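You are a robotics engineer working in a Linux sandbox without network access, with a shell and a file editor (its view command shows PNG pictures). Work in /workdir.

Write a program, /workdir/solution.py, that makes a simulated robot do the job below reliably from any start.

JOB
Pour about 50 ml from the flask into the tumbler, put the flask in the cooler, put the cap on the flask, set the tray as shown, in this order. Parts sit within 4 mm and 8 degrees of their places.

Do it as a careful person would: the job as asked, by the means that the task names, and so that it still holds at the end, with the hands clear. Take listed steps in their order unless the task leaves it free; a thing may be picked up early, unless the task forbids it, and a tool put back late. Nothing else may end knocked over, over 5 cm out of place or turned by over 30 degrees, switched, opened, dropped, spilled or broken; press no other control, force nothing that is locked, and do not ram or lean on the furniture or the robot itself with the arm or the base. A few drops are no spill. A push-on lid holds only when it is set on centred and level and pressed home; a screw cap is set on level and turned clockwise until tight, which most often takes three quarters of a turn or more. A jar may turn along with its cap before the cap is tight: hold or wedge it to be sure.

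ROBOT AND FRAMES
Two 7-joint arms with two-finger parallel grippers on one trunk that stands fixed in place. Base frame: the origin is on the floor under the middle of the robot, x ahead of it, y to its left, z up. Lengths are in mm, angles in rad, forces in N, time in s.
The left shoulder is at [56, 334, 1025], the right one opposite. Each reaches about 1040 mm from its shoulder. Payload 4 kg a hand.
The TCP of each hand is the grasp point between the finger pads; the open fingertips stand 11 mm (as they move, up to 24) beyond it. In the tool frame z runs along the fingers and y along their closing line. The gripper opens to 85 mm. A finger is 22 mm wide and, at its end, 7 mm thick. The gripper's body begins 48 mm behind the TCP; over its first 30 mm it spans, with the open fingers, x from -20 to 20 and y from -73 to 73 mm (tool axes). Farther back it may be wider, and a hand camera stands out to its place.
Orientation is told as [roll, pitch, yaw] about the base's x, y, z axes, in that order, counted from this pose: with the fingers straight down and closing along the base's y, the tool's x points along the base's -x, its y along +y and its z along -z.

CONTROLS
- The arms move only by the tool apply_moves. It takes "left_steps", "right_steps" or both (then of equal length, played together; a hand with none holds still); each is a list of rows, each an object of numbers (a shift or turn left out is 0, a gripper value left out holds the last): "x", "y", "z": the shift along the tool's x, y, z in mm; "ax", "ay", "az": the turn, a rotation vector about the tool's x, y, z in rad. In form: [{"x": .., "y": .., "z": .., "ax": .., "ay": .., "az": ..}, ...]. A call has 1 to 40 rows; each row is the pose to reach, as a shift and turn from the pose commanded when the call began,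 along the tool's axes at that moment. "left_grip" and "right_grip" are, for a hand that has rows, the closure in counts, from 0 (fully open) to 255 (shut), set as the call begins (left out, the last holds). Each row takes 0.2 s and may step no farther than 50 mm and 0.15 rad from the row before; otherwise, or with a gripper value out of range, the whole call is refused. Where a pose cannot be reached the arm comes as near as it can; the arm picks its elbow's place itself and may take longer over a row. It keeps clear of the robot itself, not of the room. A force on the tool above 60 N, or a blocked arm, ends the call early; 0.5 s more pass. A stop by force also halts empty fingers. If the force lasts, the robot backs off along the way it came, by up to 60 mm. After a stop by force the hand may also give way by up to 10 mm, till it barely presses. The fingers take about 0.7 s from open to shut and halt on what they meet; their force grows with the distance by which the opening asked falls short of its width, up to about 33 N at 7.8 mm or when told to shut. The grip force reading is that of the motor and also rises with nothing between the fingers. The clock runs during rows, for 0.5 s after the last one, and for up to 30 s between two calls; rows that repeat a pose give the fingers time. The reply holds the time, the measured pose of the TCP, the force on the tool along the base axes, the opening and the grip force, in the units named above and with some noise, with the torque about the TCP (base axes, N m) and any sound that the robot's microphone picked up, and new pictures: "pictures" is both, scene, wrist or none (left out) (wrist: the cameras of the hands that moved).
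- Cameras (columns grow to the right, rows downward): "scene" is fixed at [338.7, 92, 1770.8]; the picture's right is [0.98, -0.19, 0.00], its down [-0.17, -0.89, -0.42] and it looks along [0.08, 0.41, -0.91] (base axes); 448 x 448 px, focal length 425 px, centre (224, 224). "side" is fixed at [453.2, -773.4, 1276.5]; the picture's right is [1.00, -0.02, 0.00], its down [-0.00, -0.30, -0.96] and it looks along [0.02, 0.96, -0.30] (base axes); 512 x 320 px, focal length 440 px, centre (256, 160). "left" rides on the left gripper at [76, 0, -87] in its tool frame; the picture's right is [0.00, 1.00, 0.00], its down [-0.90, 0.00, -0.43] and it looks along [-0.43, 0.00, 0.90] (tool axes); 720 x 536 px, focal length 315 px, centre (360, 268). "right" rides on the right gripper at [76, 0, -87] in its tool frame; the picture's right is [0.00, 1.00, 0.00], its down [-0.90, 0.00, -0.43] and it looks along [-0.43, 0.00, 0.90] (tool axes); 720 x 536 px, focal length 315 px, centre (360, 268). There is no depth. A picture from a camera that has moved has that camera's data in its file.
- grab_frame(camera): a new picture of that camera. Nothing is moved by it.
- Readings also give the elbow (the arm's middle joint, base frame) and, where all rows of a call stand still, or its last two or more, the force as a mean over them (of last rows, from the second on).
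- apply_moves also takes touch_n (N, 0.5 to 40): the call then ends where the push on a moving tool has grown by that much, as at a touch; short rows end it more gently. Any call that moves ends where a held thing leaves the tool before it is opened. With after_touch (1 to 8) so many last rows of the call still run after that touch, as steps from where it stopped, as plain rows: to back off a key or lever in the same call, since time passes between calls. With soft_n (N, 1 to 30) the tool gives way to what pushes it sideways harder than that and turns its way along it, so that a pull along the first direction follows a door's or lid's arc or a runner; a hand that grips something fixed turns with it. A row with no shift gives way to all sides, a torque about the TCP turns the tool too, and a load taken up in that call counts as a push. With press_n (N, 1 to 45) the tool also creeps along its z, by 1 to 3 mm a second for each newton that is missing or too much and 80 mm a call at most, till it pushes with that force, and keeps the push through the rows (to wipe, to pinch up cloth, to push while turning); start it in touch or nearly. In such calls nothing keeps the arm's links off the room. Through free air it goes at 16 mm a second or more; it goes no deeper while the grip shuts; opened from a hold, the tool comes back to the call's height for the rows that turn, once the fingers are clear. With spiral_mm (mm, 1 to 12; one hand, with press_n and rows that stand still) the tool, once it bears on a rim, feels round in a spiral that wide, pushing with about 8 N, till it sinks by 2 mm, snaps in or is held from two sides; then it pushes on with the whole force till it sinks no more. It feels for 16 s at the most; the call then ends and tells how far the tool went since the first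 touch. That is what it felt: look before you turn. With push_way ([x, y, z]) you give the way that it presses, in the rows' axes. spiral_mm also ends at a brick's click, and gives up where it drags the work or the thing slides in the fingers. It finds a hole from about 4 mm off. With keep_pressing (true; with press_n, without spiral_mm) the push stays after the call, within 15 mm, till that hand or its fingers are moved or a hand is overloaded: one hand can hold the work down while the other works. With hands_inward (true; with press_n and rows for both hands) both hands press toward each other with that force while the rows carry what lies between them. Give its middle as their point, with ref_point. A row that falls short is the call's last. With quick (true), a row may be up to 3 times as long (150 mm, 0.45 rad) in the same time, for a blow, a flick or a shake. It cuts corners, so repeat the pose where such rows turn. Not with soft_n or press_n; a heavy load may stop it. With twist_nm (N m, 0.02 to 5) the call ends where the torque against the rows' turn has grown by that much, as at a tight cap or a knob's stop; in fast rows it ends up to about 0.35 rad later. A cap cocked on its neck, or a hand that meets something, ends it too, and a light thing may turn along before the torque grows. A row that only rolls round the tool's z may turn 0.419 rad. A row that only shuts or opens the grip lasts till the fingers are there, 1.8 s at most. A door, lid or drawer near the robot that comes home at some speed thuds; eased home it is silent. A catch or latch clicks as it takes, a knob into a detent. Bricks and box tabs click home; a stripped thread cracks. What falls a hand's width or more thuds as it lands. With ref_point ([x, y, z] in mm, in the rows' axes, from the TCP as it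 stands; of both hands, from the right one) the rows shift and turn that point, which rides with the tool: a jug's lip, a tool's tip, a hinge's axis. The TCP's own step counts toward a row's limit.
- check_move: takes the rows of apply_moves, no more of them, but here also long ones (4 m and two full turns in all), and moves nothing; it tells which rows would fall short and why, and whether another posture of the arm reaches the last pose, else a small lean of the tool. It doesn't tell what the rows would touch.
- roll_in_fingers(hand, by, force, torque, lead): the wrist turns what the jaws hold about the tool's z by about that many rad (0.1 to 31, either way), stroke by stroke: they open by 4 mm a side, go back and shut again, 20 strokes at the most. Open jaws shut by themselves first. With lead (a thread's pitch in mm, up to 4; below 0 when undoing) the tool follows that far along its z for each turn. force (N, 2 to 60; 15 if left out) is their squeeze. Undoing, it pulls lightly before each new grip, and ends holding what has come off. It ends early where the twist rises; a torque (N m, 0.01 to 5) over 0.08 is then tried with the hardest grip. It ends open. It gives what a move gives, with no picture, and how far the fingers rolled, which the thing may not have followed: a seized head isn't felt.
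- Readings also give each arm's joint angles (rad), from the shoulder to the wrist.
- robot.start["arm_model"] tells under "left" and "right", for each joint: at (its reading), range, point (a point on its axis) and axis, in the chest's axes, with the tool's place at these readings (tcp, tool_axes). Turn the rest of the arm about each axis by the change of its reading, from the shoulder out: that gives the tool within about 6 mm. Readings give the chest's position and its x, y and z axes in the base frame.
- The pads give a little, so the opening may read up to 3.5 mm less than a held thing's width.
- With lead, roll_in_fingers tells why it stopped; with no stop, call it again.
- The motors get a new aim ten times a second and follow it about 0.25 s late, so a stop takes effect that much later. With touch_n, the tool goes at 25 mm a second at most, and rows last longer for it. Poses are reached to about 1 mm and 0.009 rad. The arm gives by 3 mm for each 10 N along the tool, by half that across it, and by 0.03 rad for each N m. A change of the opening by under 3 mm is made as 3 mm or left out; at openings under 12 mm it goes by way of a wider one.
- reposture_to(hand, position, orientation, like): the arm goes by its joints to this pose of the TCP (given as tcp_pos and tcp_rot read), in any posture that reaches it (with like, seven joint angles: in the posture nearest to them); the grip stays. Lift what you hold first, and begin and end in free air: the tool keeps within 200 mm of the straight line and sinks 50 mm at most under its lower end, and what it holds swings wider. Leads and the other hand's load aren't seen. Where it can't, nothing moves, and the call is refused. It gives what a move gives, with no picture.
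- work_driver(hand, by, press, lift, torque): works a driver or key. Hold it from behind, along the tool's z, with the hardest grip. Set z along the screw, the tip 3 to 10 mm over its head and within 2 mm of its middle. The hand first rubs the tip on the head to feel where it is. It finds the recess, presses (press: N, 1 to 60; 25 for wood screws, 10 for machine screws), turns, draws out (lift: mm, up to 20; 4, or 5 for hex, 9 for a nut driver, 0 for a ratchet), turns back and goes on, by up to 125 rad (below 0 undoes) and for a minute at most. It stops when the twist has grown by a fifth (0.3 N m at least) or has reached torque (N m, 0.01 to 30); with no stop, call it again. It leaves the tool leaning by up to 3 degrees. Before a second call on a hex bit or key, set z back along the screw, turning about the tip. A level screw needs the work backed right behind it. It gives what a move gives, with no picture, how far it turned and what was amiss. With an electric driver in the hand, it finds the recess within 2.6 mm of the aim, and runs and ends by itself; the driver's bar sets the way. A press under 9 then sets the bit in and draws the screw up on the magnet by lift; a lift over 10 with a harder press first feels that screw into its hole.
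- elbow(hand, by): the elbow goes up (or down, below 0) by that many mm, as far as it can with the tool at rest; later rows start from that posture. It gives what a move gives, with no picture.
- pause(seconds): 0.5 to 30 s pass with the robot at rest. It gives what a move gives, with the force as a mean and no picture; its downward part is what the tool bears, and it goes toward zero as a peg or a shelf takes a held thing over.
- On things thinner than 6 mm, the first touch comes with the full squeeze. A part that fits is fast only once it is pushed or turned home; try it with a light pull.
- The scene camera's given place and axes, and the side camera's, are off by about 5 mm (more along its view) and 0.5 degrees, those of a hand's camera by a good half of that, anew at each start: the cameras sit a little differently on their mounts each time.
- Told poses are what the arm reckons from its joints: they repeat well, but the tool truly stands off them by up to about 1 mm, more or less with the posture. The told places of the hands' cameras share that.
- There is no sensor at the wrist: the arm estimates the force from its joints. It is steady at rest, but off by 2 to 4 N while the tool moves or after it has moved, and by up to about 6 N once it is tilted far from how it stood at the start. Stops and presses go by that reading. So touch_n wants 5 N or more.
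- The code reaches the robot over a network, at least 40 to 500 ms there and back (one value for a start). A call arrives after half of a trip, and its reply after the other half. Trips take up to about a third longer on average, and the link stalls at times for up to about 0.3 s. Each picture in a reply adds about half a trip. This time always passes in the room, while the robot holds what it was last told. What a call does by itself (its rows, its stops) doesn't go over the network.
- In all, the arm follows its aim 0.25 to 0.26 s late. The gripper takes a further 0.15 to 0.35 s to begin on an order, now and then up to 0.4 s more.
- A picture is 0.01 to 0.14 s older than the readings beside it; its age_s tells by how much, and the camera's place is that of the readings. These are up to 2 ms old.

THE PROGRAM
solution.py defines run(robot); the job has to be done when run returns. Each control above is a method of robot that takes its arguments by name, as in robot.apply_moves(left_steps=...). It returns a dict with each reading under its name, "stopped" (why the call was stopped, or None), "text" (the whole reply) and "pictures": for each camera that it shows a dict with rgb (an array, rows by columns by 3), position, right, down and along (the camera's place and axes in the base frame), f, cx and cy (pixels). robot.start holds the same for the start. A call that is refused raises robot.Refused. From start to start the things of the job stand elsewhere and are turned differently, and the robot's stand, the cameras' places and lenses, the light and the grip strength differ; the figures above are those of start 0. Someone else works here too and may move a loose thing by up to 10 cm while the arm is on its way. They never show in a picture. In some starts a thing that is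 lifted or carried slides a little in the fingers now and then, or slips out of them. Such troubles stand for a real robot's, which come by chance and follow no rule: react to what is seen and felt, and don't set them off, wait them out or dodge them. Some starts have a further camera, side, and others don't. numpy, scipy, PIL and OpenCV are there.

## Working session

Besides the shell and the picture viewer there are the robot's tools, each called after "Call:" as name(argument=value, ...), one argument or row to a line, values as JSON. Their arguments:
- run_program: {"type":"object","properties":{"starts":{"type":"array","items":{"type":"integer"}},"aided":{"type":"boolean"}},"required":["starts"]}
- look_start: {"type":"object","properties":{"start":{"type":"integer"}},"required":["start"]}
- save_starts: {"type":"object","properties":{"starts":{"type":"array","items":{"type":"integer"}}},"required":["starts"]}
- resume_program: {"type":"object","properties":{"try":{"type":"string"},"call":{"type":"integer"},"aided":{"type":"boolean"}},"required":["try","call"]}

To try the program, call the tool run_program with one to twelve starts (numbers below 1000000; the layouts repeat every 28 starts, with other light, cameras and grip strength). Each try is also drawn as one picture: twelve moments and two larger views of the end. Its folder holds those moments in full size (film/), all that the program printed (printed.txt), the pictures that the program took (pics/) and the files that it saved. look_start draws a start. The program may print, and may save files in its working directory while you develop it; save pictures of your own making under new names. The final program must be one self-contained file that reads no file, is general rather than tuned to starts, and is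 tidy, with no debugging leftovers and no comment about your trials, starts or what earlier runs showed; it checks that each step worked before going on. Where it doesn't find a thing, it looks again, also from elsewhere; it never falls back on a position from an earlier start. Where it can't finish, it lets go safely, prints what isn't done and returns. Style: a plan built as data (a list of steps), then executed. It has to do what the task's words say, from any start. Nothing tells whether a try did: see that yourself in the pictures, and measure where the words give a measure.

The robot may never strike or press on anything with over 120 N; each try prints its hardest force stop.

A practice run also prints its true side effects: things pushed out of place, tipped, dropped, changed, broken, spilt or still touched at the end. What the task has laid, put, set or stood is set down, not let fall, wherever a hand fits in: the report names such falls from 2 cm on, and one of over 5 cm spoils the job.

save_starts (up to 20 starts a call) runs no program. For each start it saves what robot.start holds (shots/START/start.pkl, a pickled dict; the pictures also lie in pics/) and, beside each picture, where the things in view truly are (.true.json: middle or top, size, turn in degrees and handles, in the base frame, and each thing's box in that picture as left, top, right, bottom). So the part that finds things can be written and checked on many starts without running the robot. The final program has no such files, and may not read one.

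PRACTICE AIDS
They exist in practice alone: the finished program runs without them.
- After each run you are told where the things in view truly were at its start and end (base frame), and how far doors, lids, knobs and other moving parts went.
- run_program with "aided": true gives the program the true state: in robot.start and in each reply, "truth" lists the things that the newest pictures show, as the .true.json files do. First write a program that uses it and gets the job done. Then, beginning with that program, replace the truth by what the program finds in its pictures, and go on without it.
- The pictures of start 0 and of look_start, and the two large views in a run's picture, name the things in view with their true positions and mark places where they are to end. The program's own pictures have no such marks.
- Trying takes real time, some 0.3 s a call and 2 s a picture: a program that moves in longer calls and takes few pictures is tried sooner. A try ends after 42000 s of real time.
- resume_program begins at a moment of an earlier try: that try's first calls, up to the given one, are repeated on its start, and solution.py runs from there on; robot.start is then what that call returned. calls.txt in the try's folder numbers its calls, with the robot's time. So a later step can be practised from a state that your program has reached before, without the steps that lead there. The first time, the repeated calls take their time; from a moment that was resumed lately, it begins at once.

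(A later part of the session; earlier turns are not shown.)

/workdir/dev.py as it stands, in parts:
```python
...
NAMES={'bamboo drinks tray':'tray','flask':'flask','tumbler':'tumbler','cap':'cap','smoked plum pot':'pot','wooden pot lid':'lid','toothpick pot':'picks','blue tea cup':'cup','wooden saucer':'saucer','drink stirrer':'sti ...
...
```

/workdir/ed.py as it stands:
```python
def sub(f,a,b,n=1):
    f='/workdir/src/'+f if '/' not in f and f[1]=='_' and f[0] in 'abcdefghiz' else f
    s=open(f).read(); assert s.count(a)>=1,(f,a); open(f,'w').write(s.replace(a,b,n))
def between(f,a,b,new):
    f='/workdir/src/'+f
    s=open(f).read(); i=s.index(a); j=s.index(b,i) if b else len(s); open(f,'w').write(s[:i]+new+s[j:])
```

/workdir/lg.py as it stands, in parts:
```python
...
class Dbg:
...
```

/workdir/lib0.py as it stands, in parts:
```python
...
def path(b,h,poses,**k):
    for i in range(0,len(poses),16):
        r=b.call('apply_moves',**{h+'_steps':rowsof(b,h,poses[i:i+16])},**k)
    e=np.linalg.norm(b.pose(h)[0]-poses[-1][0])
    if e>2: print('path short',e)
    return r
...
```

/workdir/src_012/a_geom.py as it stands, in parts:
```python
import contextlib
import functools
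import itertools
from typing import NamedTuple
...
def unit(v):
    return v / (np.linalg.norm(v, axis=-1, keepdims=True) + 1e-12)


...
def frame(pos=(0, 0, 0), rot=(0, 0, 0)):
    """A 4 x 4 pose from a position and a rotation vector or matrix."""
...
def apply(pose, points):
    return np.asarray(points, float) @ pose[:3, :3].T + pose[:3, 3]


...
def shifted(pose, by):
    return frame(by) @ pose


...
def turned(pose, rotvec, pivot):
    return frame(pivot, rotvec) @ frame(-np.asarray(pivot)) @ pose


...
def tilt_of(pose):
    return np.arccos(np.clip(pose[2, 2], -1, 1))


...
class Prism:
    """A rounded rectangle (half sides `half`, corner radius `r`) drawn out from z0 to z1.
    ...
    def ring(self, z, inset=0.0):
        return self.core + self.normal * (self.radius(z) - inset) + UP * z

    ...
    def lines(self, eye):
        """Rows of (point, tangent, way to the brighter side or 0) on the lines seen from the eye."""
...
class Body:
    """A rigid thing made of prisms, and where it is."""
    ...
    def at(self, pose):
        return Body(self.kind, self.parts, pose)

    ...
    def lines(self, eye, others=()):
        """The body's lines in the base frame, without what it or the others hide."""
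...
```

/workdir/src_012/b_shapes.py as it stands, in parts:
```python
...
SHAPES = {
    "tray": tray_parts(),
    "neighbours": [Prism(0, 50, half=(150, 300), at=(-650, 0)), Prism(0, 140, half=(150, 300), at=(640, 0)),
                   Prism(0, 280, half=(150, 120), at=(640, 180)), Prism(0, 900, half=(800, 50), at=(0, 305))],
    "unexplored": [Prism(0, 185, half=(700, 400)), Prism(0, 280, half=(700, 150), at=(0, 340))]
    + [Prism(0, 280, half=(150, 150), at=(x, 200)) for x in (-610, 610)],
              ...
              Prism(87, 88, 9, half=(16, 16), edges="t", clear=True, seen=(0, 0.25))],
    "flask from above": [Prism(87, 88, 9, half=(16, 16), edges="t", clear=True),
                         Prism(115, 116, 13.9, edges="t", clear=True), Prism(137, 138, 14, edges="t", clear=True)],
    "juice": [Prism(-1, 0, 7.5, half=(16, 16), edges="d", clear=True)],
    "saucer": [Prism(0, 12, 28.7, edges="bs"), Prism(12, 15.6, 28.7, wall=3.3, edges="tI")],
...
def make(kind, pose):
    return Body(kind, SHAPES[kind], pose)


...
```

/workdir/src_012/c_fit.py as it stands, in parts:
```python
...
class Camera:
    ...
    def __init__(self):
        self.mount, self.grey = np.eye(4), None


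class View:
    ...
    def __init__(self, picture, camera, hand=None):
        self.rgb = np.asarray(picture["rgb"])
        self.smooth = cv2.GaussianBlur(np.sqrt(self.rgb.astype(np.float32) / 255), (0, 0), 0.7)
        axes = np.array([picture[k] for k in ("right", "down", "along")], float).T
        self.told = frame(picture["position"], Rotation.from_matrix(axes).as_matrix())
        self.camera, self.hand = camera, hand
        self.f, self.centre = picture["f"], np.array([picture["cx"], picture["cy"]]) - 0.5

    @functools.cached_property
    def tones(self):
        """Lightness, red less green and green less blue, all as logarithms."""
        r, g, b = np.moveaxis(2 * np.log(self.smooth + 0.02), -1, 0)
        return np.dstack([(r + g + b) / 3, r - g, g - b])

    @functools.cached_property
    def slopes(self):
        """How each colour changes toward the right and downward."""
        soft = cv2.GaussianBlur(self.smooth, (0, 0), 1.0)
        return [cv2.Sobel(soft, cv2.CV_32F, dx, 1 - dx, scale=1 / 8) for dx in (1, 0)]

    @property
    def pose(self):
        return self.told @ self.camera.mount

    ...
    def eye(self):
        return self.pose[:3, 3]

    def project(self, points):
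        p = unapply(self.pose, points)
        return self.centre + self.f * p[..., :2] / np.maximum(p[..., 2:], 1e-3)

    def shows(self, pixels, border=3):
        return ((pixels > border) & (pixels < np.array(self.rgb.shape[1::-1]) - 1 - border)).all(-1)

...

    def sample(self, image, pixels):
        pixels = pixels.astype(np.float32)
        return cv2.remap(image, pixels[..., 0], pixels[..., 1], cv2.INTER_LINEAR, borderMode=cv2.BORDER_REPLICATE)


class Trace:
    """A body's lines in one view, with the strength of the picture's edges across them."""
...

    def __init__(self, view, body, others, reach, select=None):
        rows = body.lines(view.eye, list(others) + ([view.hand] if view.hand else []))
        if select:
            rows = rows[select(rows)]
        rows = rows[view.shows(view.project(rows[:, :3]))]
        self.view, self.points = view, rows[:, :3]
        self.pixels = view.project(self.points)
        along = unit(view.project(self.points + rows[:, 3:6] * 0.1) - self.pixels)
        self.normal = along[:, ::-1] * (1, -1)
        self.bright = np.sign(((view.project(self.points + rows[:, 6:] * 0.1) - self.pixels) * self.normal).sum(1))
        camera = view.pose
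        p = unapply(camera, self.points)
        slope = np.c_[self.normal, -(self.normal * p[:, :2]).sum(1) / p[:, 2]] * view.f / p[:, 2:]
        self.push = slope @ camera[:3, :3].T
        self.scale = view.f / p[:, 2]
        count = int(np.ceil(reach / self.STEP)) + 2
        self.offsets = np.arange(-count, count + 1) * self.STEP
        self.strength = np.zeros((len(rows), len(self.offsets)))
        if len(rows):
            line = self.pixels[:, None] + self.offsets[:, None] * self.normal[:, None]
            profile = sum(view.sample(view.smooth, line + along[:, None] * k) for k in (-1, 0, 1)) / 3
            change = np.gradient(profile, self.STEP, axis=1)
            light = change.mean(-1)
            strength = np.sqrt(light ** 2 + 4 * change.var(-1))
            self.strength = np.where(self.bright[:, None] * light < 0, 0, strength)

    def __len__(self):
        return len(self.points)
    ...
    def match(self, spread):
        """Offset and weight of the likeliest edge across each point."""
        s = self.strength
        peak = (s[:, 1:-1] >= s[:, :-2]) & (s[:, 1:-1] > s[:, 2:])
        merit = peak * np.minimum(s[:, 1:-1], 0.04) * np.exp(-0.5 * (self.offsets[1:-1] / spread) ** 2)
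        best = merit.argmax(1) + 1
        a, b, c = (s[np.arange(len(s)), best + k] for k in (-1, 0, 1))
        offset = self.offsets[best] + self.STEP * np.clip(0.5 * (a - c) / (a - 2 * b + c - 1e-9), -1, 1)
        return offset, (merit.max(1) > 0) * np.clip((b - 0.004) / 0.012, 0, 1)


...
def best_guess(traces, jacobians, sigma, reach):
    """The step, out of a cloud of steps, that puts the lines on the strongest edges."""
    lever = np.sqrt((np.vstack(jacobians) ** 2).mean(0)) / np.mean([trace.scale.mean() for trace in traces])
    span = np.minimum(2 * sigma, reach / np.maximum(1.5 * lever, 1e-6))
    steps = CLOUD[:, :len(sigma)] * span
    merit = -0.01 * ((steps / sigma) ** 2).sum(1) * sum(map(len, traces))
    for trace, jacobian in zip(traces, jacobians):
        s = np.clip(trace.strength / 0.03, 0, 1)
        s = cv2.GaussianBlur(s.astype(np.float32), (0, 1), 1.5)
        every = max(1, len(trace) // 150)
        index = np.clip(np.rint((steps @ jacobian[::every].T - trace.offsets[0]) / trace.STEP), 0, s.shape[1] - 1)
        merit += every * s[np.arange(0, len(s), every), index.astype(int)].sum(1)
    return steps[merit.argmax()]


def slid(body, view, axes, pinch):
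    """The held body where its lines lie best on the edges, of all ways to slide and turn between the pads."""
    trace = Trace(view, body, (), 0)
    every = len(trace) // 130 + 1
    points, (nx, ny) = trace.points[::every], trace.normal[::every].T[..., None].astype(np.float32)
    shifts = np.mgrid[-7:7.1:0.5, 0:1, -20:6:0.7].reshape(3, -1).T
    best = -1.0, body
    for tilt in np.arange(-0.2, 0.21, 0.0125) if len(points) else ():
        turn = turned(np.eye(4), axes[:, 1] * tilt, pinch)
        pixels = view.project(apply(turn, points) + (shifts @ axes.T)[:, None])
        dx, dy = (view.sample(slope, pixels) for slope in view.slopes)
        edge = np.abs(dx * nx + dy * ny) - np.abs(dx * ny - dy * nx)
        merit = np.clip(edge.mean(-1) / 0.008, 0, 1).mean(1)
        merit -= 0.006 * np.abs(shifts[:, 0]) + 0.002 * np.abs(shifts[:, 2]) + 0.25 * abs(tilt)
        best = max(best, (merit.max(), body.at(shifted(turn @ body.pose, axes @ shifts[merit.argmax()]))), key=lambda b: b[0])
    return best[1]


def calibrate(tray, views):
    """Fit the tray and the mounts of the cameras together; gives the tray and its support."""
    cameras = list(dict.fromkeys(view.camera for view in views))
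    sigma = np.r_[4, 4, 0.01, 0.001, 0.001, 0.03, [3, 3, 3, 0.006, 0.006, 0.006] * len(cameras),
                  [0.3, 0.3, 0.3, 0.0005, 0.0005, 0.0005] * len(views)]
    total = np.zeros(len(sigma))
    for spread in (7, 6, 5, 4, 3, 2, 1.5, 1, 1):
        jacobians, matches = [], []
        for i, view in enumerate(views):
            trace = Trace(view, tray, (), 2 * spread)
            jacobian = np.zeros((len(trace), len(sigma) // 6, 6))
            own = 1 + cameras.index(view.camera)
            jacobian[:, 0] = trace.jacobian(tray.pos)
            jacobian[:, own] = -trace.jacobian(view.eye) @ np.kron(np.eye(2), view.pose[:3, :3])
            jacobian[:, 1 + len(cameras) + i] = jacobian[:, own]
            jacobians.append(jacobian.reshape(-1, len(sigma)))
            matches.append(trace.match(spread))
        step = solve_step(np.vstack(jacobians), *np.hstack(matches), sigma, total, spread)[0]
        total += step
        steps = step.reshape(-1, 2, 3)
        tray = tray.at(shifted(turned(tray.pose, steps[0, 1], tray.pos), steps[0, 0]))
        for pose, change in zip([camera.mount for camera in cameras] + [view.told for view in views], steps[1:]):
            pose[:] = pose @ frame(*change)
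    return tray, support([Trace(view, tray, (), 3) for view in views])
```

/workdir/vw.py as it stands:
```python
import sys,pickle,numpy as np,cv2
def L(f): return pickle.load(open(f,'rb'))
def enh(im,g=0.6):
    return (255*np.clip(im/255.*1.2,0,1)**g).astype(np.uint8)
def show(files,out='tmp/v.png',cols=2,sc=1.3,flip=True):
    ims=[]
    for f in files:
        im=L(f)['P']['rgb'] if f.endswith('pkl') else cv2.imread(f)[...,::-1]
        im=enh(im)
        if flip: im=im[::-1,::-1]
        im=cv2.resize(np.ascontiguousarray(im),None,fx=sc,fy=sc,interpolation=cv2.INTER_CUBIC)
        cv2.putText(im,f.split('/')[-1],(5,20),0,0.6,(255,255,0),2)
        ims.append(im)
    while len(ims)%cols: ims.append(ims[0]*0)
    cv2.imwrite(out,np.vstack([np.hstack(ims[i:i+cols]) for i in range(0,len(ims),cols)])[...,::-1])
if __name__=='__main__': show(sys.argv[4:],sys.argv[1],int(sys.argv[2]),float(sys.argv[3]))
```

View /workdir/tmp/v.png

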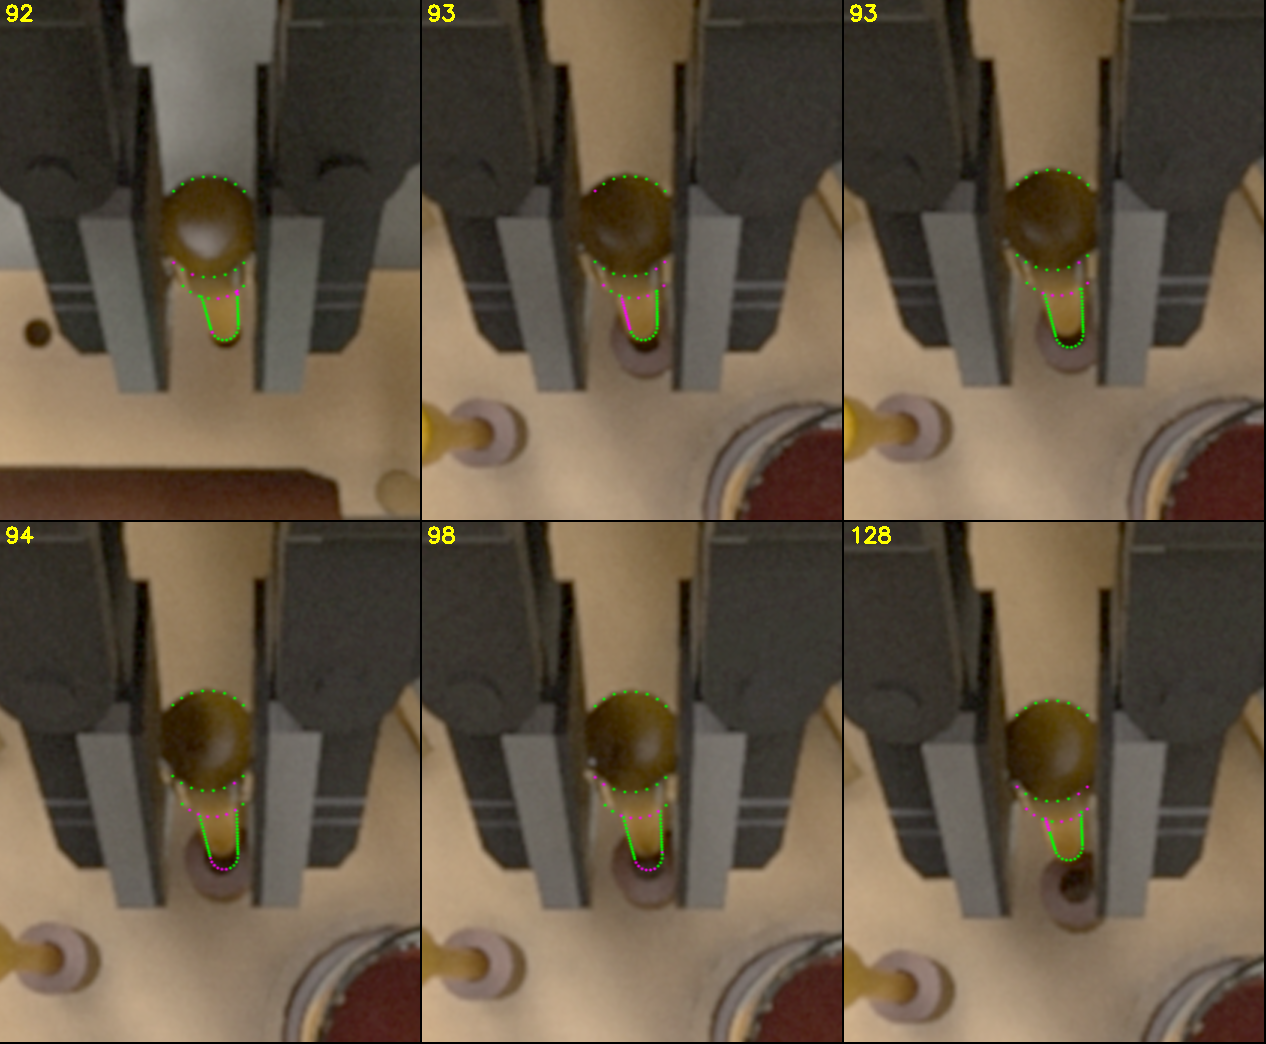

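```bash
cd /workdir && cat > p2.py <<'EOF'
from ed import *
sub('a_geom.py','import contextlib\n','import contextlib\nimport copy\n')
sub('b_shapes.py','''    "flask from above": [Prism(87, 88, 9, half=(16, 16), edges="t", clear=True),
                         Prism(115, 116, 13.9, edges="t", clear=True), Prism(137, 138, 14, edges="t", clear=True)],
''','''    "flask from above": [Prism(90, 90.5, 12.5, half=(12.5, 12.5), edges="t", clear=True),
                         Prism(118, 118.5, 14, edges="t", clear=True), Prism(138, 138.3, 14, edges="t", clear=True)],
''')
sub('c_fit.py','''        self.camera, self.hand = camera, hand
''','''        self.camera, self.hand, self.usable = camera, hand, np.ones(self.rgb.shape[:2], np.float32)
''')
sub('c_fit.py','''    @functools.cached_property
    def slopes(self):
        """How each colour changes toward the right and downward."""
        soft = cv2.GaussianBlur(self.smooth, (0, 0), 1.0)
        return [cv2.Sobel(soft, cv2.CV_32F, dx, 1 - dx, scale=1 / 8) for dx in (1, 0)]

''','')
sub('c_fit.py','''    def sample(self, image''','''    def without(self, bodies, held):
        """The view without the edges that these bodies make behind the held one."""
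        view = copy.copy(self)
        view.usable = np.ones_like(self.usable)
        for body in bodies:
            rows = body.lines(self.eye, [held, self.hand] + [other for other in bodies if other is not body])
            rows = rows[self.shows(self.project(rows[:, :3]))]
            for ends in self.project(rows[:, None, :3] + rows[:, None, 3:6] * [[-2], [2]]):
                cv2.line(view.usable, *np.rint(ends).astype(int).tolist(), 0, 4)
        return view

    def sample(self, image''')
sub('c_fit.py','''    def __init__(self, view, body, others, reach, select=None):
        rows = body.lines(view.eye, list(others) + ([view.hand] if view.hand else []))
        if select:
            rows = rows[select(rows)]
''','''    def __init__(self, view, body, others, reach):
        rows = body.lines(view.eye, list(others) + ([view.hand] if view.hand else []))
''')
sub('c_fit.py','''            self.strength = np.where(self.bright[:, None] * light < 0, 0, strength)
''','''            self.strength = np.where(self.bright[:, None] * light < 0, 0, strength)
            self.usable = view.sample(view.usable, line) > 0.5
''')
sub('c_fit.py','''        self.strength = np.zeros((len(rows), len(self.offsets)))
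''','''        self.strength = self.usable = np.zeros((len(rows), len(self.offsets)))
''')
sub('c_fit.py','''        peak = (s[:, 1:-1] >= s[:, :-2]) & (s[:, 1:-1] > s[:, 2:])
''','''        peak = (s[:, 1:-1] >= s[:, :-2]) * (s[:, 1:-1] > s[:, 2:]) * self.usable[:, 1:-1]
''')
sub('c_fit.py','''        s = np.clip(trace.strength / 0.03, 0, 1)
''','''        s = np.clip(trace.strength / 0.03, 0, 1) * trace.usable
''')
between('c_fit.py','def slid(','def calibrate','''def slid(body, view, axes, pinch):
    """The held body where its lines lie best on the edges, of all ways to slide and turn between the pads."""
    trace = Trace(view, body, (), 0)
    every = len(trace) // 130 + 1
    points, (nx, ny) = trace.points[::every], trace.normal[::every].T.astype(np.float32)
    grey = cv2.GaussianBlur(view.smooth.mean(-1), (0, 0), 1.0)
    slopes = [cv2.Sobel(grey, cv2.CV_32F, dx, 1 - dx, scale=1 / 8) * view.usable for dx in (1, 0)]
    shifts = np.mgrid[-7:7.1:0.4, -0.4:0.5:0.4, -21:5:0.7].reshape(3, -1).T
    best = -1.0, body
    for tilt in np.arange(-0.16, 0.17, 0.01) if len(points) else ():
        turn = turned(np.eye(4), axes[:, 1] * tilt, pinch)
        pixels = view.project(apply(turn, points) + (shifts @ axes.T)[:, None])
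        dx, dy = (view.sample(slope, pixels) for slope in slopes)
        merit = np.clip((np.abs(dx * nx + dy * ny) - np.abs(dx * ny - dy * nx)) / 0.006, 0, 1).mean(1)
        merit -= 0.006 * np.abs(shifts[:, 0]) + 0.003 * np.abs(shifts[:, 2]) + 0.25 * abs(tilt)
        if merit.max() > best[0]:
            best = merit.max(), body.at(shifted(turn @ body.pose, axes @ shifts[merit.argmax()]))
    return best[1]


''')
EOF
python3 p2.py && cat > fl9.py <<'EOF'
from lg import *
import glob,os,time
TN={v:k for k,v in NAMES.items()}
def heldviews(runs):
    for r in runs:
        D=Dbg(r); cnt=0; last=None
        for i,e in enumerate(D.views):
            k=e['held'] and e['held'][0]
            cnt=cnt+1 if k==last else 0; last=k
            if not k: continue
            if cnt==0: taken=e['held'][1]
            if cnt>7 and cnt%9: continue
            T=[t for t in D.log[e['n']]['truth'] or [] if t['name']==TN[k]]
            v=D.view(i); v.held=v.held.at(e['hand']@taken)
            t=min(T,key=lambda t:np.linalg.norm(t['centre']-v.held.pos)) if T else None
            yield r,i,cnt,v,t
RUNS=sorted(os.path.basename(p) for p in glob.glob('runs/012_*') if os.path.exists(p+'/dbg.pkl'))
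if __name__=='__main__':
  t0=time.time()
  for r,i,c,v,t in heldviews(RUNS):
    b=v.held
    if b.kind!='flask' or not t or t['tilt']>20: continue
    axes=np.c_[-np.cross(b.pose[:3,2],-v.hand.pose[:3,1]),-v.hand.pose[:3,1],b.pose[:3,2]]; pinch=apply(b.pose,(0,0,72))
    o=f"{r[4:]} {i} {c} was {((apply(b.pose,(0,0,69))-t['centre'])@axes).round(0)} {np.degrees(tilt_of(b.pose))-t['tilt']:.0f}"
    for w in(v,v.without(v.things,b)):
        s=slid(make('flask from above',b.pose),w,axes,pinch)
        o+=f" | {((apply(s.pose,(0,0,69))-t['centre'])@axes).round(1)} {np.degrees(tilt_of(s.pose))-t['tilt']:.1f}"
    print(o)
  print(time.time()-t0)
EOF
python3 fl9.py
```

```text
start28 10 0 was [ 2. -0.  1.] 0 | [0.2 0.1 0. ] 1.7 | [0.2 0.1 0. ] 1.7
start28 11 1 was [ 1. -0.  0.] 0 | [-0.5  0.3  0.7] 1.4 | [-0.5  0.3  0.7] 1.4
start28 12 2 was [ 1. -0.  0.] 0 | [-0.9  0.2  1.9] 1.5 | [-0.9  0.2  1.9] 1.5
start28 13 3 was [ 1. -0.  1.] 0 | [-0.2 -0.6 -0.1] 0.7 | [-0.2 -0.6 -0.1] 0.7
start28 14 4 was [1. 0. 0.] 0 | [-1.2 -0.4  0.1] 2.0 | [-0.8 -0.4  0.1] 1.4
start28 15 5 was [1. 0. 1.] 0 | [-0.4 -0.2  0.5] 0.5 | [-0.4 -0.2  0.5] 0.5
start30 16 0 was [-1. -1. -0.] 0 | [-0.3 -0.5 -0.1] 0.5 | [-0.3 -0.5 -0.1] 0.5
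start30 17 1 was [1. 0. 2.] 3 | [-0.6  0.7  1.2] -0.2 | [-0.6  0.7  1.2] -0.2
start30 18 2 was [1. 0. 2.] 3 | [-0.5  0.6  0.6] -0.2 | [-0.5  0.6  0.6] -0.2
start30 19 3 was [1. 0. 2.] 3 | [-0.2  0.6  0.8] -0.2 | [-0.2  0.6  0.8] -0.2
start30 20 4 was [0. 1. 2.] -3 | [-0.5  1.1  1.7] 0.4 | [-0.5  1.1  1.7] 0.4
start30 21 5 was [0. 0. 2.] -3 | [-1.4  0.5 -0.2] -1.8 | [-0.9  0.1  1.9] -0.1
start30 22 6 was [0. 0. 2.] -3 | [-0.8 -0.1 -0.3] 0.2 | [-0.8 -0.1 -0.3] 0.2
start31 13 0 was [ 2. -1.  0.] 0 | [ 1.  -0.4  0.4] 0.7 | [ 1.  -0.4  0.4] 0.7
start31 14 1 was [ 2. -0. 10.] 0 | [0.8 0.4 1.1] -0.1 | [0.8 0.4 1.1] -0.1
start31 15 2 was [ 1. -0. 13.] 4 | [-0.   0.4  0.8] -0.3 | [-0.   0.4  0.8] -0.3
start31 16 3 was [ 1. -0. 13.] 5 | [0.9 0.2 1. ] -0.5 | [0.9 0.2 1. ] -0.5
start31 17 4 was [ 1. -1. 13.] -4 | [ 0.7 -0.5  2.1] 1.2 | [ 1.5 -0.5  0.7] 1.7
start31 18 5 was [ 1. -0. 13.] -5 | [0.9 0.1 1.6] 0.3 | [1.3 0.1 0.9] 0.3
start31 19 6 was [ 1.  0. 13.] -4 | [2.3 0.5 0.1] 1.2 | [2.3 0.5 0.1] 1.2
start31 20 7 was [ 1. -0. 13.] -5 | [1.3 0.4 1.5] 0.2 | [2.1 0.4 0.8] 0.8
start31 22 9 was [ 1. -0. 13.] -5 | [0.7 0.1 1.7] -0.1 | [0.7 0.1 1.7] -0.1
start31 31 18 was [ 2. -1. 12.] -2 | [ 1.7 -0.2  1.5] 1.2 | [ 2.1 -0.2  0.1] 0.6
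start31 40 27 was [ 4. -0. 17.] 0 | [ 3.6  0.3 -0.6] 1.7 | [ 2.3  0.3 -0.6] 0.6
start31 49 36 was [ 4. -1. 17.] 0 | [ 1.8 -0.2  1.2] 0.5 | [ 2.7 -0.2  4.7] 2.8
start31 58 45 was [ 4. -1. 16.] 0 | [ 0.6 -0.3  3.1] 0.7 | [ 4.  -0.7  4.6] 4.1
start31 67 54 was [ 4.  0. 16.] -1 | [1.3 0.5 0.7] -0.7 | [0.9 0.5 1.4] -0.7
start31 76 63 was [ 4. -0. 16.] 0 | [1.7 0.1 1. ] 0.6 | [1.7 0.1 1. ] 0.6
start31 85 72 was [ 4. -1. 17.] 0 | [ 2.  -0.2  0.5] 0.8 | [ 0.8 -0.2  1.9] 0.2
start31 94 81 was [ 3. -1. 16.] -1 | [ 0.8 -0.1  1.6] -1.0 | [ 3.  -0.5  3.7] 1.9
start31 103 90 was [ 5. -0. 15.] -5 | [ 2.4 -0.   1.3] -1.8 | [ 2.4 -0.   1.3] -1.8
start31 112 99 was [ 7. -1. 14.] -9 | [ 2.4 -0.5  0. ] -0.6 | [ 2.4 -0.5  0. ] -0.6
start31 121 108 was [ 9.  0. 13.] -15 | [ 2.4  0.4 12.5] -6.7 | [ 2.4  0.4 12.5] -6.7
start31 135 0 was [ 1. -0.  0.] 0 | [ 0.7  0.4 -0.4] 0.0 | [ 0.7  0.4 -0.4] 0.0
start31 136 1 was [ 0. -1. -0.] 0 | [ -3.4  -1.3 -17.2] 3.7 | [ -3.4  -0.9 -16.5] 3.7
start31 137 2 was [ 0. -1. -1.] 0 | [ -2.7  -1.  -15.3] 2.6 | [ 1.  -0.2  0.8] 0.3
start31 138 3 was [ 0. -1.  0.] 0 | [ -0.6  -1.  -13. ] 0.3 | [ -4.9  -0.6 -20.7] 4.8
start35 13 0 was [-0. -0.  1.] 0 | [  0.7   0.3 -20.2] 1.1 | [  0.7   0.3 -20.2] 1.1
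start35 14 1 was [-1. -0. -0.] 0 | [  1.3  -0.1 -21. ] -1.6 | [  1.3  -0.1 -21. ] -1.6
start35 15 2 was [-1. -0.  0.] -0 | [-0.4  0.2 -0.2] -1.0 | [-0.4  0.2 -0.2] -1.0
start35 16 3 was [-0. -0. -0.] 0 | [-1.2  0.2 -0.2] 0.7 | [ 0.1  0.2 -8.6] 1.0
start35 17 4 was [-0. -1. -0.] 0 | [-1.6 -0.3 -0.8] 1.4 | [ 0.1 -0.7 -6.4] 0.2
start35 18 5 was [-1. -1.  1.] 0 | [ -6.1  -0.4 -20.5] 5.4 | [ 0.6 -0.5 -0.2] 1.4
start37 10 0 was [-0. -1.  1.] 0 | [-2.1 -0.8  0.9] 2.2 | [-2.1 -0.8  0.9] 2.2
start37 11 1 was [0. 1. 1.] 0 | [-0.9  0.1  0.3] 0.8 | [-0.9  0.1  0.3] 0.8
start37 12 2 was [0. 0. 1.] 0 | [-1.2 -0.1 -0.2] 1.0 | [-1.2 -0.1 -0.2] 1.0
start37 13 3 was [ 0. -0.  1.] 0 | [-0.7  0.1  0.7] 1.1 | [ 0.2 -0.3  1.4] 0.3
start37 14 4 was [ 0. -0.  1.] 0 | [-0.6 -0.2  0.6] 0.5 | [-1.  -0.2  0.6] 1.0
start37 15 5 was [ 0. -1.  1.] 0 | [-1.1 -0.8 -0. ] 1.7 | [-0.3 -0.8  0.7] 1.2
start42 13 0 was [0. 0. 1.] 0 | [0.2 0.8 1.2] 0.4 | [0.2 0.8 1.2] 0.4
start42 14 1 was [ 1. -0.  2.] -1 | [-0.3 -0.1  0.9] -0.0 | [-0.3 -0.1  0.9] -0.0
start42 15 2 was [1. 0. 1.] -1 | [0.1 0.4 0.1] -0.6 | [0.1 0.4 0.1] -0.6
start42 16 3 was [1. 0. 2.] 0 | [1.  0.6 0.1] 0.7 | [1.  0.6 0.8] 0.7
start42 17 4 was [0. 0. 1.] 0 | [-0.3  0.5  1.9] 0.6 | [0.1 0.5 1.9] 0.1
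start42 18 5 was [0. 0. 1.] 0 | [-0.   0.4  0.7] 0.2 | [ -5.9   0.4 -19.6] 5.0
start48 19 0 was [ 2. -1. -0.] 0 | [-0.  -1.1 -7.7] 1.7 | [  0.4  -1.1 -11.2] 1.7
start48 20 1 was [ 2. -1.  1.] 0 | [ 2.2 -1.3  0.2] -0.2 | [ 2.2 -1.3  0.2] -0.2
start48 21 2 was [ 2. -1.  0.] 0 | [ 3.2 -1.  -0.6] -0.8 | [ 3.2 -1.  -0.6] -0.8
start48 22 3 was [ 2. -1.  1.] -1 | [ 2.6 -1.1 -0.2] -1.6 | [ 2.6 -1.1 -0.2] -1.6
start48 23 4 was [1. 0. 1.] 0 | [-0.3  0.2  0.4] 1.0 | [ 1.3 -0.2 -8. ] 0.5
start48 24 5 was [1. 0. 1.] -1 | [-0.9 -0.2 -0.1] 1.0 | [-0.1 -0.2 -0.8] 0.4
start48 25 6 was [2. 1. 1.] 0 | [1.9 1.2 0.3] 0.2 | [1.9 1.2 0.3] 0.2
123.35801434516907
```

```bash
cd /workdir && cat > fl10.py <<'EOF'
from fl9 import *
import sys
C=[(r,i,c,v,t) for r,i,c,v,t in heldviews(RUNS) if v.held.kind=='flask' and t and t['tilt']<12]
def edge(v,slopes,b,parts,axes,X,hide):
    out=[]
    for p in parts:
        tr=Trace(v,Body('x',[p],b.pose),(),0) if hide else None
        if hide: pts,n=tr.points,tr.normal
        else:
            pts=apply(b.pose,p.ring(p.z1)); px=v.project(pts); n=unit(np.roll(px,1,0)-np.roll(px,-1,0))[:,::-1]*(1,-1)
        px=v.project(pts+(X@axes.T)[:,None]); nx,ny=n.T.astype(np.float32)
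        dx,dy=(v.sample(s,px) for s in slopes); N,T=np.abs(dx*nx+dy*ny),np.abs(dx*ny-dy*nx); bb=np.clip((N-T)/.006,0,1)
        out.append([bb.mean(1),(bb*np.clip((.04-N)/.02,0,1)).mean(1),(bb*np.clip((.025-N)/.01,0,1)).mean(1)])
    return np.array(out)
xs,ys,zs=np.arange(-16,16.1,.33),np.array([-.6,-.2,.2,.6]),np.arange(-22,5,.7)
X=np.array([(x,y,z) for y in ys for z in zs for x in xs]); M=[]
for r,i,c,v,t in C:
    b=v.held; axes=np.c_[-np.cross(b.pose[:3,2],-v.hand.pose[:3,1]),-v.hand.pose[:3,1],b.pose[:3,2]]
    grey=cv2.GaussianBlur(v.smooth.mean(-1),(0,0),1.); sl=[cv2.Sobel(grey,cv2.CV_32F,dx,1-dx,scale=1/8) for dx in(1,0)]
    m=np.array([edge(v,sl,b,SHAPES['flask from above'],axes,X,h) for h in(0,1)]).reshape(2,3,3,len(ys),len(zs),len(xs))
    M.append((r,i,m.astype(np.float32),(t['centre']-apply(b.pose,(0,0,69)))@axes,t['tilt'],b.pose,axes))
pickle.dump(M,open('tmp/M2.pkl','wb'))
EOF
python3 fl10.py; cat > fl11.py <<'EOF'
from dev import *
M=L('tmp/M2.pkl'); H=np.array([90.5,118.5,138.3]); xs,ys,zs=np.arange(-16,16.1,.33),np.array([-.6,-.2,.2,.6]),np.arange(-22,5,.7)
def test(h,q,w,pz,px=.006,pt=.25,mode='sum',show=False):
    R=[]
    for r,n,m,d,tilt,P,axes in M:
        best=(-9,)
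        for t in np.arange(-.16,.161,.01):
            A=[np.roll(m[h,k,q[k]],-int(round(t*(H[k]-72)/.33)),-1) for k in range(3)]
            tot=(sum(w[k]*A[k] for k in range(3))/sum(w) if mode=='sum' else np.prod([A[k]**(w[k]/sum(w)) for k in range(3)],0))-pz*np.abs(zs)[:,None]-px*np.abs(xs)-pt*abs(t)
            i=np.unravel_index(tot.argmax(),tot.shape); best=max(best,(tot.max(),xs[i[2]],zs[i[1]],t))
        tl=np.degrees(tilt_of(frame(rot=axes[:,1]*best[3])@P))-tilt
        R.append((best[1]-d[0],best[2]-d[2],tl,best[0]))
        if show and (abs(R[-1][1])>3 or abs(tl)>2.2): print(r,n,np.round(R[-1],1))
    R=np.array(R); print(h,q,w,pz,mode,'z',np.percentile(R[:,1],[0,5,50,95,100]).round(1),'bad',(np.abs(R[:,1])>3).sum(),'tilt',np.percentile(np.abs(R[:,2]),[50,80,95,100]).round(1),'x',np.percentile(np.abs(R[:,0]),[50,95]).round(1),'m',R[:,3].min().round(2))
if __name__=='__main__':
 for h in(0,1):
  for q in((0,0,0),(1,1,1),(2,2,2),(2,0,0)):
    for w,mode in(((2,1,1),'sum'),((1,1,1),'sum'),((1,1,1),'prod')): test(h,q,w,.003,mode=mode)
EOF
python3 fl11.py
```

```text
0 (0, 0, 0) (2, 1, 1) 0.003 sum z [-19.8  -1.5   0.6   1.6   2. ] bad 2 tilt [0.8 1.3 2.  3.7] x [1.1 2.3] m 0.6
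0 (0, 0, 0) (1, 1, 1) 0.003 sum z [-19.8 -12.7   0.5   1.8   2. ] bad 5 tilt [0.7 1.2 1.7 2.6] x [1.  2.1] m 0.59
0 (0, 0, 0) (1, 1, 1) 0.003 prod z [-19.8 -13.    0.5   1.8   2. ] bad 5 tilt [0.7 1.1 1.7 2.6] x [1.  2.3] m 0.59
0 (1, 1, 1) (2, 1, 1) 0.003 sum z [-3.8 -2.4  0.5  3.4  4. ] bad 6 tilt [1.1 2.2 3.2 3.8] x [1.2 3.5] m 0.46
0 (1, 1, 1) (1, 1, 1) 0.003 sum z [-2.4 -1.8  1.2  4.4  6.2] bad 10 tilt [1.  2.1 3.  3.9] x [0.9 3.1] m 0.45
0 (1, 1, 1) (1, 1, 1) 0.003 prod z [-2.4 -1.5  1.1  4.1  6.2] bad 9 tilt [1.  2.2 3.2 3.9] x [0.9 3.1] m 0.43
0 (2, 2, 2) (2, 1, 1) 0.003 sum z [-8.4 -3.9  0.7  4.5  4.7] bad 16 tilt [1.3 2.9 4.  5.4] x [1.4 3.7] m 0.38
0 (2, 2, 2) (1, 1, 1) 0.003 sum z [-5.8 -3.8  0.7  5.1  6.9] bad 19 tilt [1.1 2.  3.5 5.4] x [1.2 4. ] m 0.37
0 (2, 2, 2) (1, 1, 1) 0.003 prod z [-5.8 -3.8  0.7  5.3  6.9] bad 18 tilt [1.1 1.9 3.4 5.4] x [0.9 3.9] m 0.36
0 (2, 0, 0) (2, 1, 1) 0.003 sum z [-20.3 -19.   -0.    2.8   4. ] bad 9 tilt [0.9 1.7 2.5 2.9] x [0.9 3.1] m 0.48
0 (2, 0, 0) (1, 1, 1) 0.003 sum z [-19.4 -15.7   0.2   3.1   7. ] bad 9 tilt [0.7 1.2 2.1 9.2] x [0.7 2.1] m 0.51
0 (2, 0, 0) (1, 1, 1) 0.003 prod z [-19.8 -19.    0.2   2.8   4. ] bad 9 tilt [0.8 1.6 2.4 5.3] x [0.8 2.7] m 0.5
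1 (0, 0, 0) (2, 1, 1) 0.003 sum z [-21.7 -19.7   0.4   1.9   3.9] bad 9 tilt [0.9 1.3 1.8 3.1] x [1.  2.8] m 0.58
1 (0, 0, 0) (1, 1, 1) 0.003 sum z [-19.8 -18.9   0.5   2.4   4.2] bad 10 tilt [0.9 1.3 2.3 3.7] x [0.9 3.2] m 0.58
1 (0, 0, 0) (1, 1, 1) 0.003 prod z [-19.8 -18.9   0.5   2.    3.2] bad 8 tilt [0.8 1.3 2.8 3.7] x [1.  2.8] m 0.58
1 (1, 1, 1) (2, 1, 1) 0.003 sum z [-8.7 -6.3  0.2  4.7  5.8] bad 12 tilt [1.3 2.5 3.6 5.8] x [1.2 3.3] m 0.46
1 (1, 1, 1) (1, 1, 1) 0.003 sum z [-6.3 -3.3  0.9  6.2  7.7] bad 11 tilt [1.3 2.  3.  3.7] x [0.9 3. ] m 0.45
1 (1, 1, 1) (1, 1, 1) 0.003 prod z [-6.3 -4.4  0.4  6.3  9.8] bad 12 tilt [1.  1.9 3.1 3.9] x [1.  2.8] m 0.45
1 (2, 2, 2) (2, 1, 1) 0.003 sum z [-8.4 -4.7  0.8  6.6 11.7] bad 17 tilt [1.3 2.9 4.  7.5] x [1.3 3.8] m 0.38
1 (2, 2, 2) (1, 1, 1) 0.003 sum z [-6.6 -3.3  1.   5.8  6.9] bad 17 tilt [1.3 2.2 3.6 5.4] x [0.9 4. ] m 0.37
1 (2, 2, 2) (1, 1, 1) 0.003 prod z [-6.6 -3.9  0.9  6.3  6.9] bad 18 tilt [1.2 2.1 3.6 5.7] x [0.9 4.3] m 0.37
1 (2, 0, 0) (2, 1, 1) 0.003 sum z [-20.1 -18.2   0.3   2.8  10.9] bad 13 tilt [1.1 1.9 3.3 5.4] x [1.3 3.7] m 0.44
1 (2, 0, 0) (1, 1, 1) 0.003 sum z [-19.8 -17.5   0.2   2.1   2.7] bad 8 tilt [0.9 1.3 2.6 3.9] x [0.9 3.8] m 0.49
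1 (2, 0, 0) (1, 1, 1) 0.003 prod z [-20.1 -18.2   0.4   2.8   4.9] bad 12 tilt [1.  1.9 3.3 5.4] x [1.  3.4] m 0.47
```

```bash
cd /workdir && cat > fl12.py <<'EOF'
from fl11 import *
for h in(0,1):
  o=[]
  for r,n,m,d,tilt,P,axes in M:
    w=(2,1,1); T=np.arange(-.16,.161,.01)
    tot=np.array([sum(w[k]*np.roll(m[h,k,0],-int(round(t*(H[k]-72)/.33)),-1) for k in range(3))/4-.006*np.abs(xs)-.25*abs(t) for t in T])
    z=tot.max((0,1,3)); near=z[np.abs(zs)<2.5].max(); far=np.where((zs<-4)&(zs>-15),z,0); 
    o.append((round(far.max()-near,2),r[9:],n,round(zs[far.argmax()]),round(d[2])))
  print(h,sorted([x for x in o if x[4]>-5])[-8:]); print(sorted([x for x in o if x[4]<=-5])[:12])
EOF
python3 fl12.py | sed 's/np.float32//g'
```

```text
0 [(np.float64(-0.04), '30', 22, -5, -2), (np.float64(-0.04), '31', 136, -14, 0), (np.float64(-0.02), '35', 18, -10, -1), (np.float64(-0.01), '48', 19, -8, 0), (np.float64(-0.0), '30', 21, -5, -2), (np.float64(-0.0), '31', 137, -14, 1), (np.float64(0.02), '31', 138, -12, 0), (np.float64(0.04), '30', 20, -5, -2)]
[(np.float64(0.12), '31', 58, -14, -16), (np.float64(0.12), '31', 112, -14, -14), (np.float64(0.15), '31', 49, -14, -17), (np.float64(0.15), '31', 103, -14, -15), (np.float64(0.16), '31', 76, -14, -16), (np.float64(0.17), '31', 15, -11, -13), (np.float64(0.17), '31', 16, -12, -13), (np.float64(0.17), '31', 40, -14, -17), (np.float64(0.17), '31', 67, -14, -16), (np.float64(0.18), '31', 94, -14, -16), (np.float64(0.19), '31', 31, -12, -12), (np.float64(0.2), '31', 18, -12, -13)]
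1 [(np.float64(0.0), '30', 21, -12, -2), (np.float64(-0.0), '48', 24, -14, -1), (np.float64(0.03), '35', 13, -14, -1), (np.float64(0.04), '31', 137, -14, 1), (np.float64(0.04), '31', 138, -12, 0), (np.float64(0.04), '35', 18, -11, -1), (np.float64(0.04), '48', 23, -13, -1), (np.float64(0.06), '48', 19, -9, 0)]
[(np.float64(0.08), '31', 112, -14, -14), (np.float64(0.09), '31', 58, -12, -16), (np.float64(0.12), '31', 76, -14, -16), (np.float64(0.13), '31', 49, -14, -17), (np.float64(0.13), '31', 94, -14, -16), (np.float64(0.13), '31', 103, -14, -15), (np.float64(0.14), '31', 31, -12, -12), (np.float64(0.14), '31', 67, -14, -16), (np.float64(0.16), '31', 40, -14, -17), (np.float64(0.17), '31', 15, -11, -13), (np.float64(0.17), '31', 85, -14, -17), (np.float64(0.18), '31', 17, -9, -13)]
```

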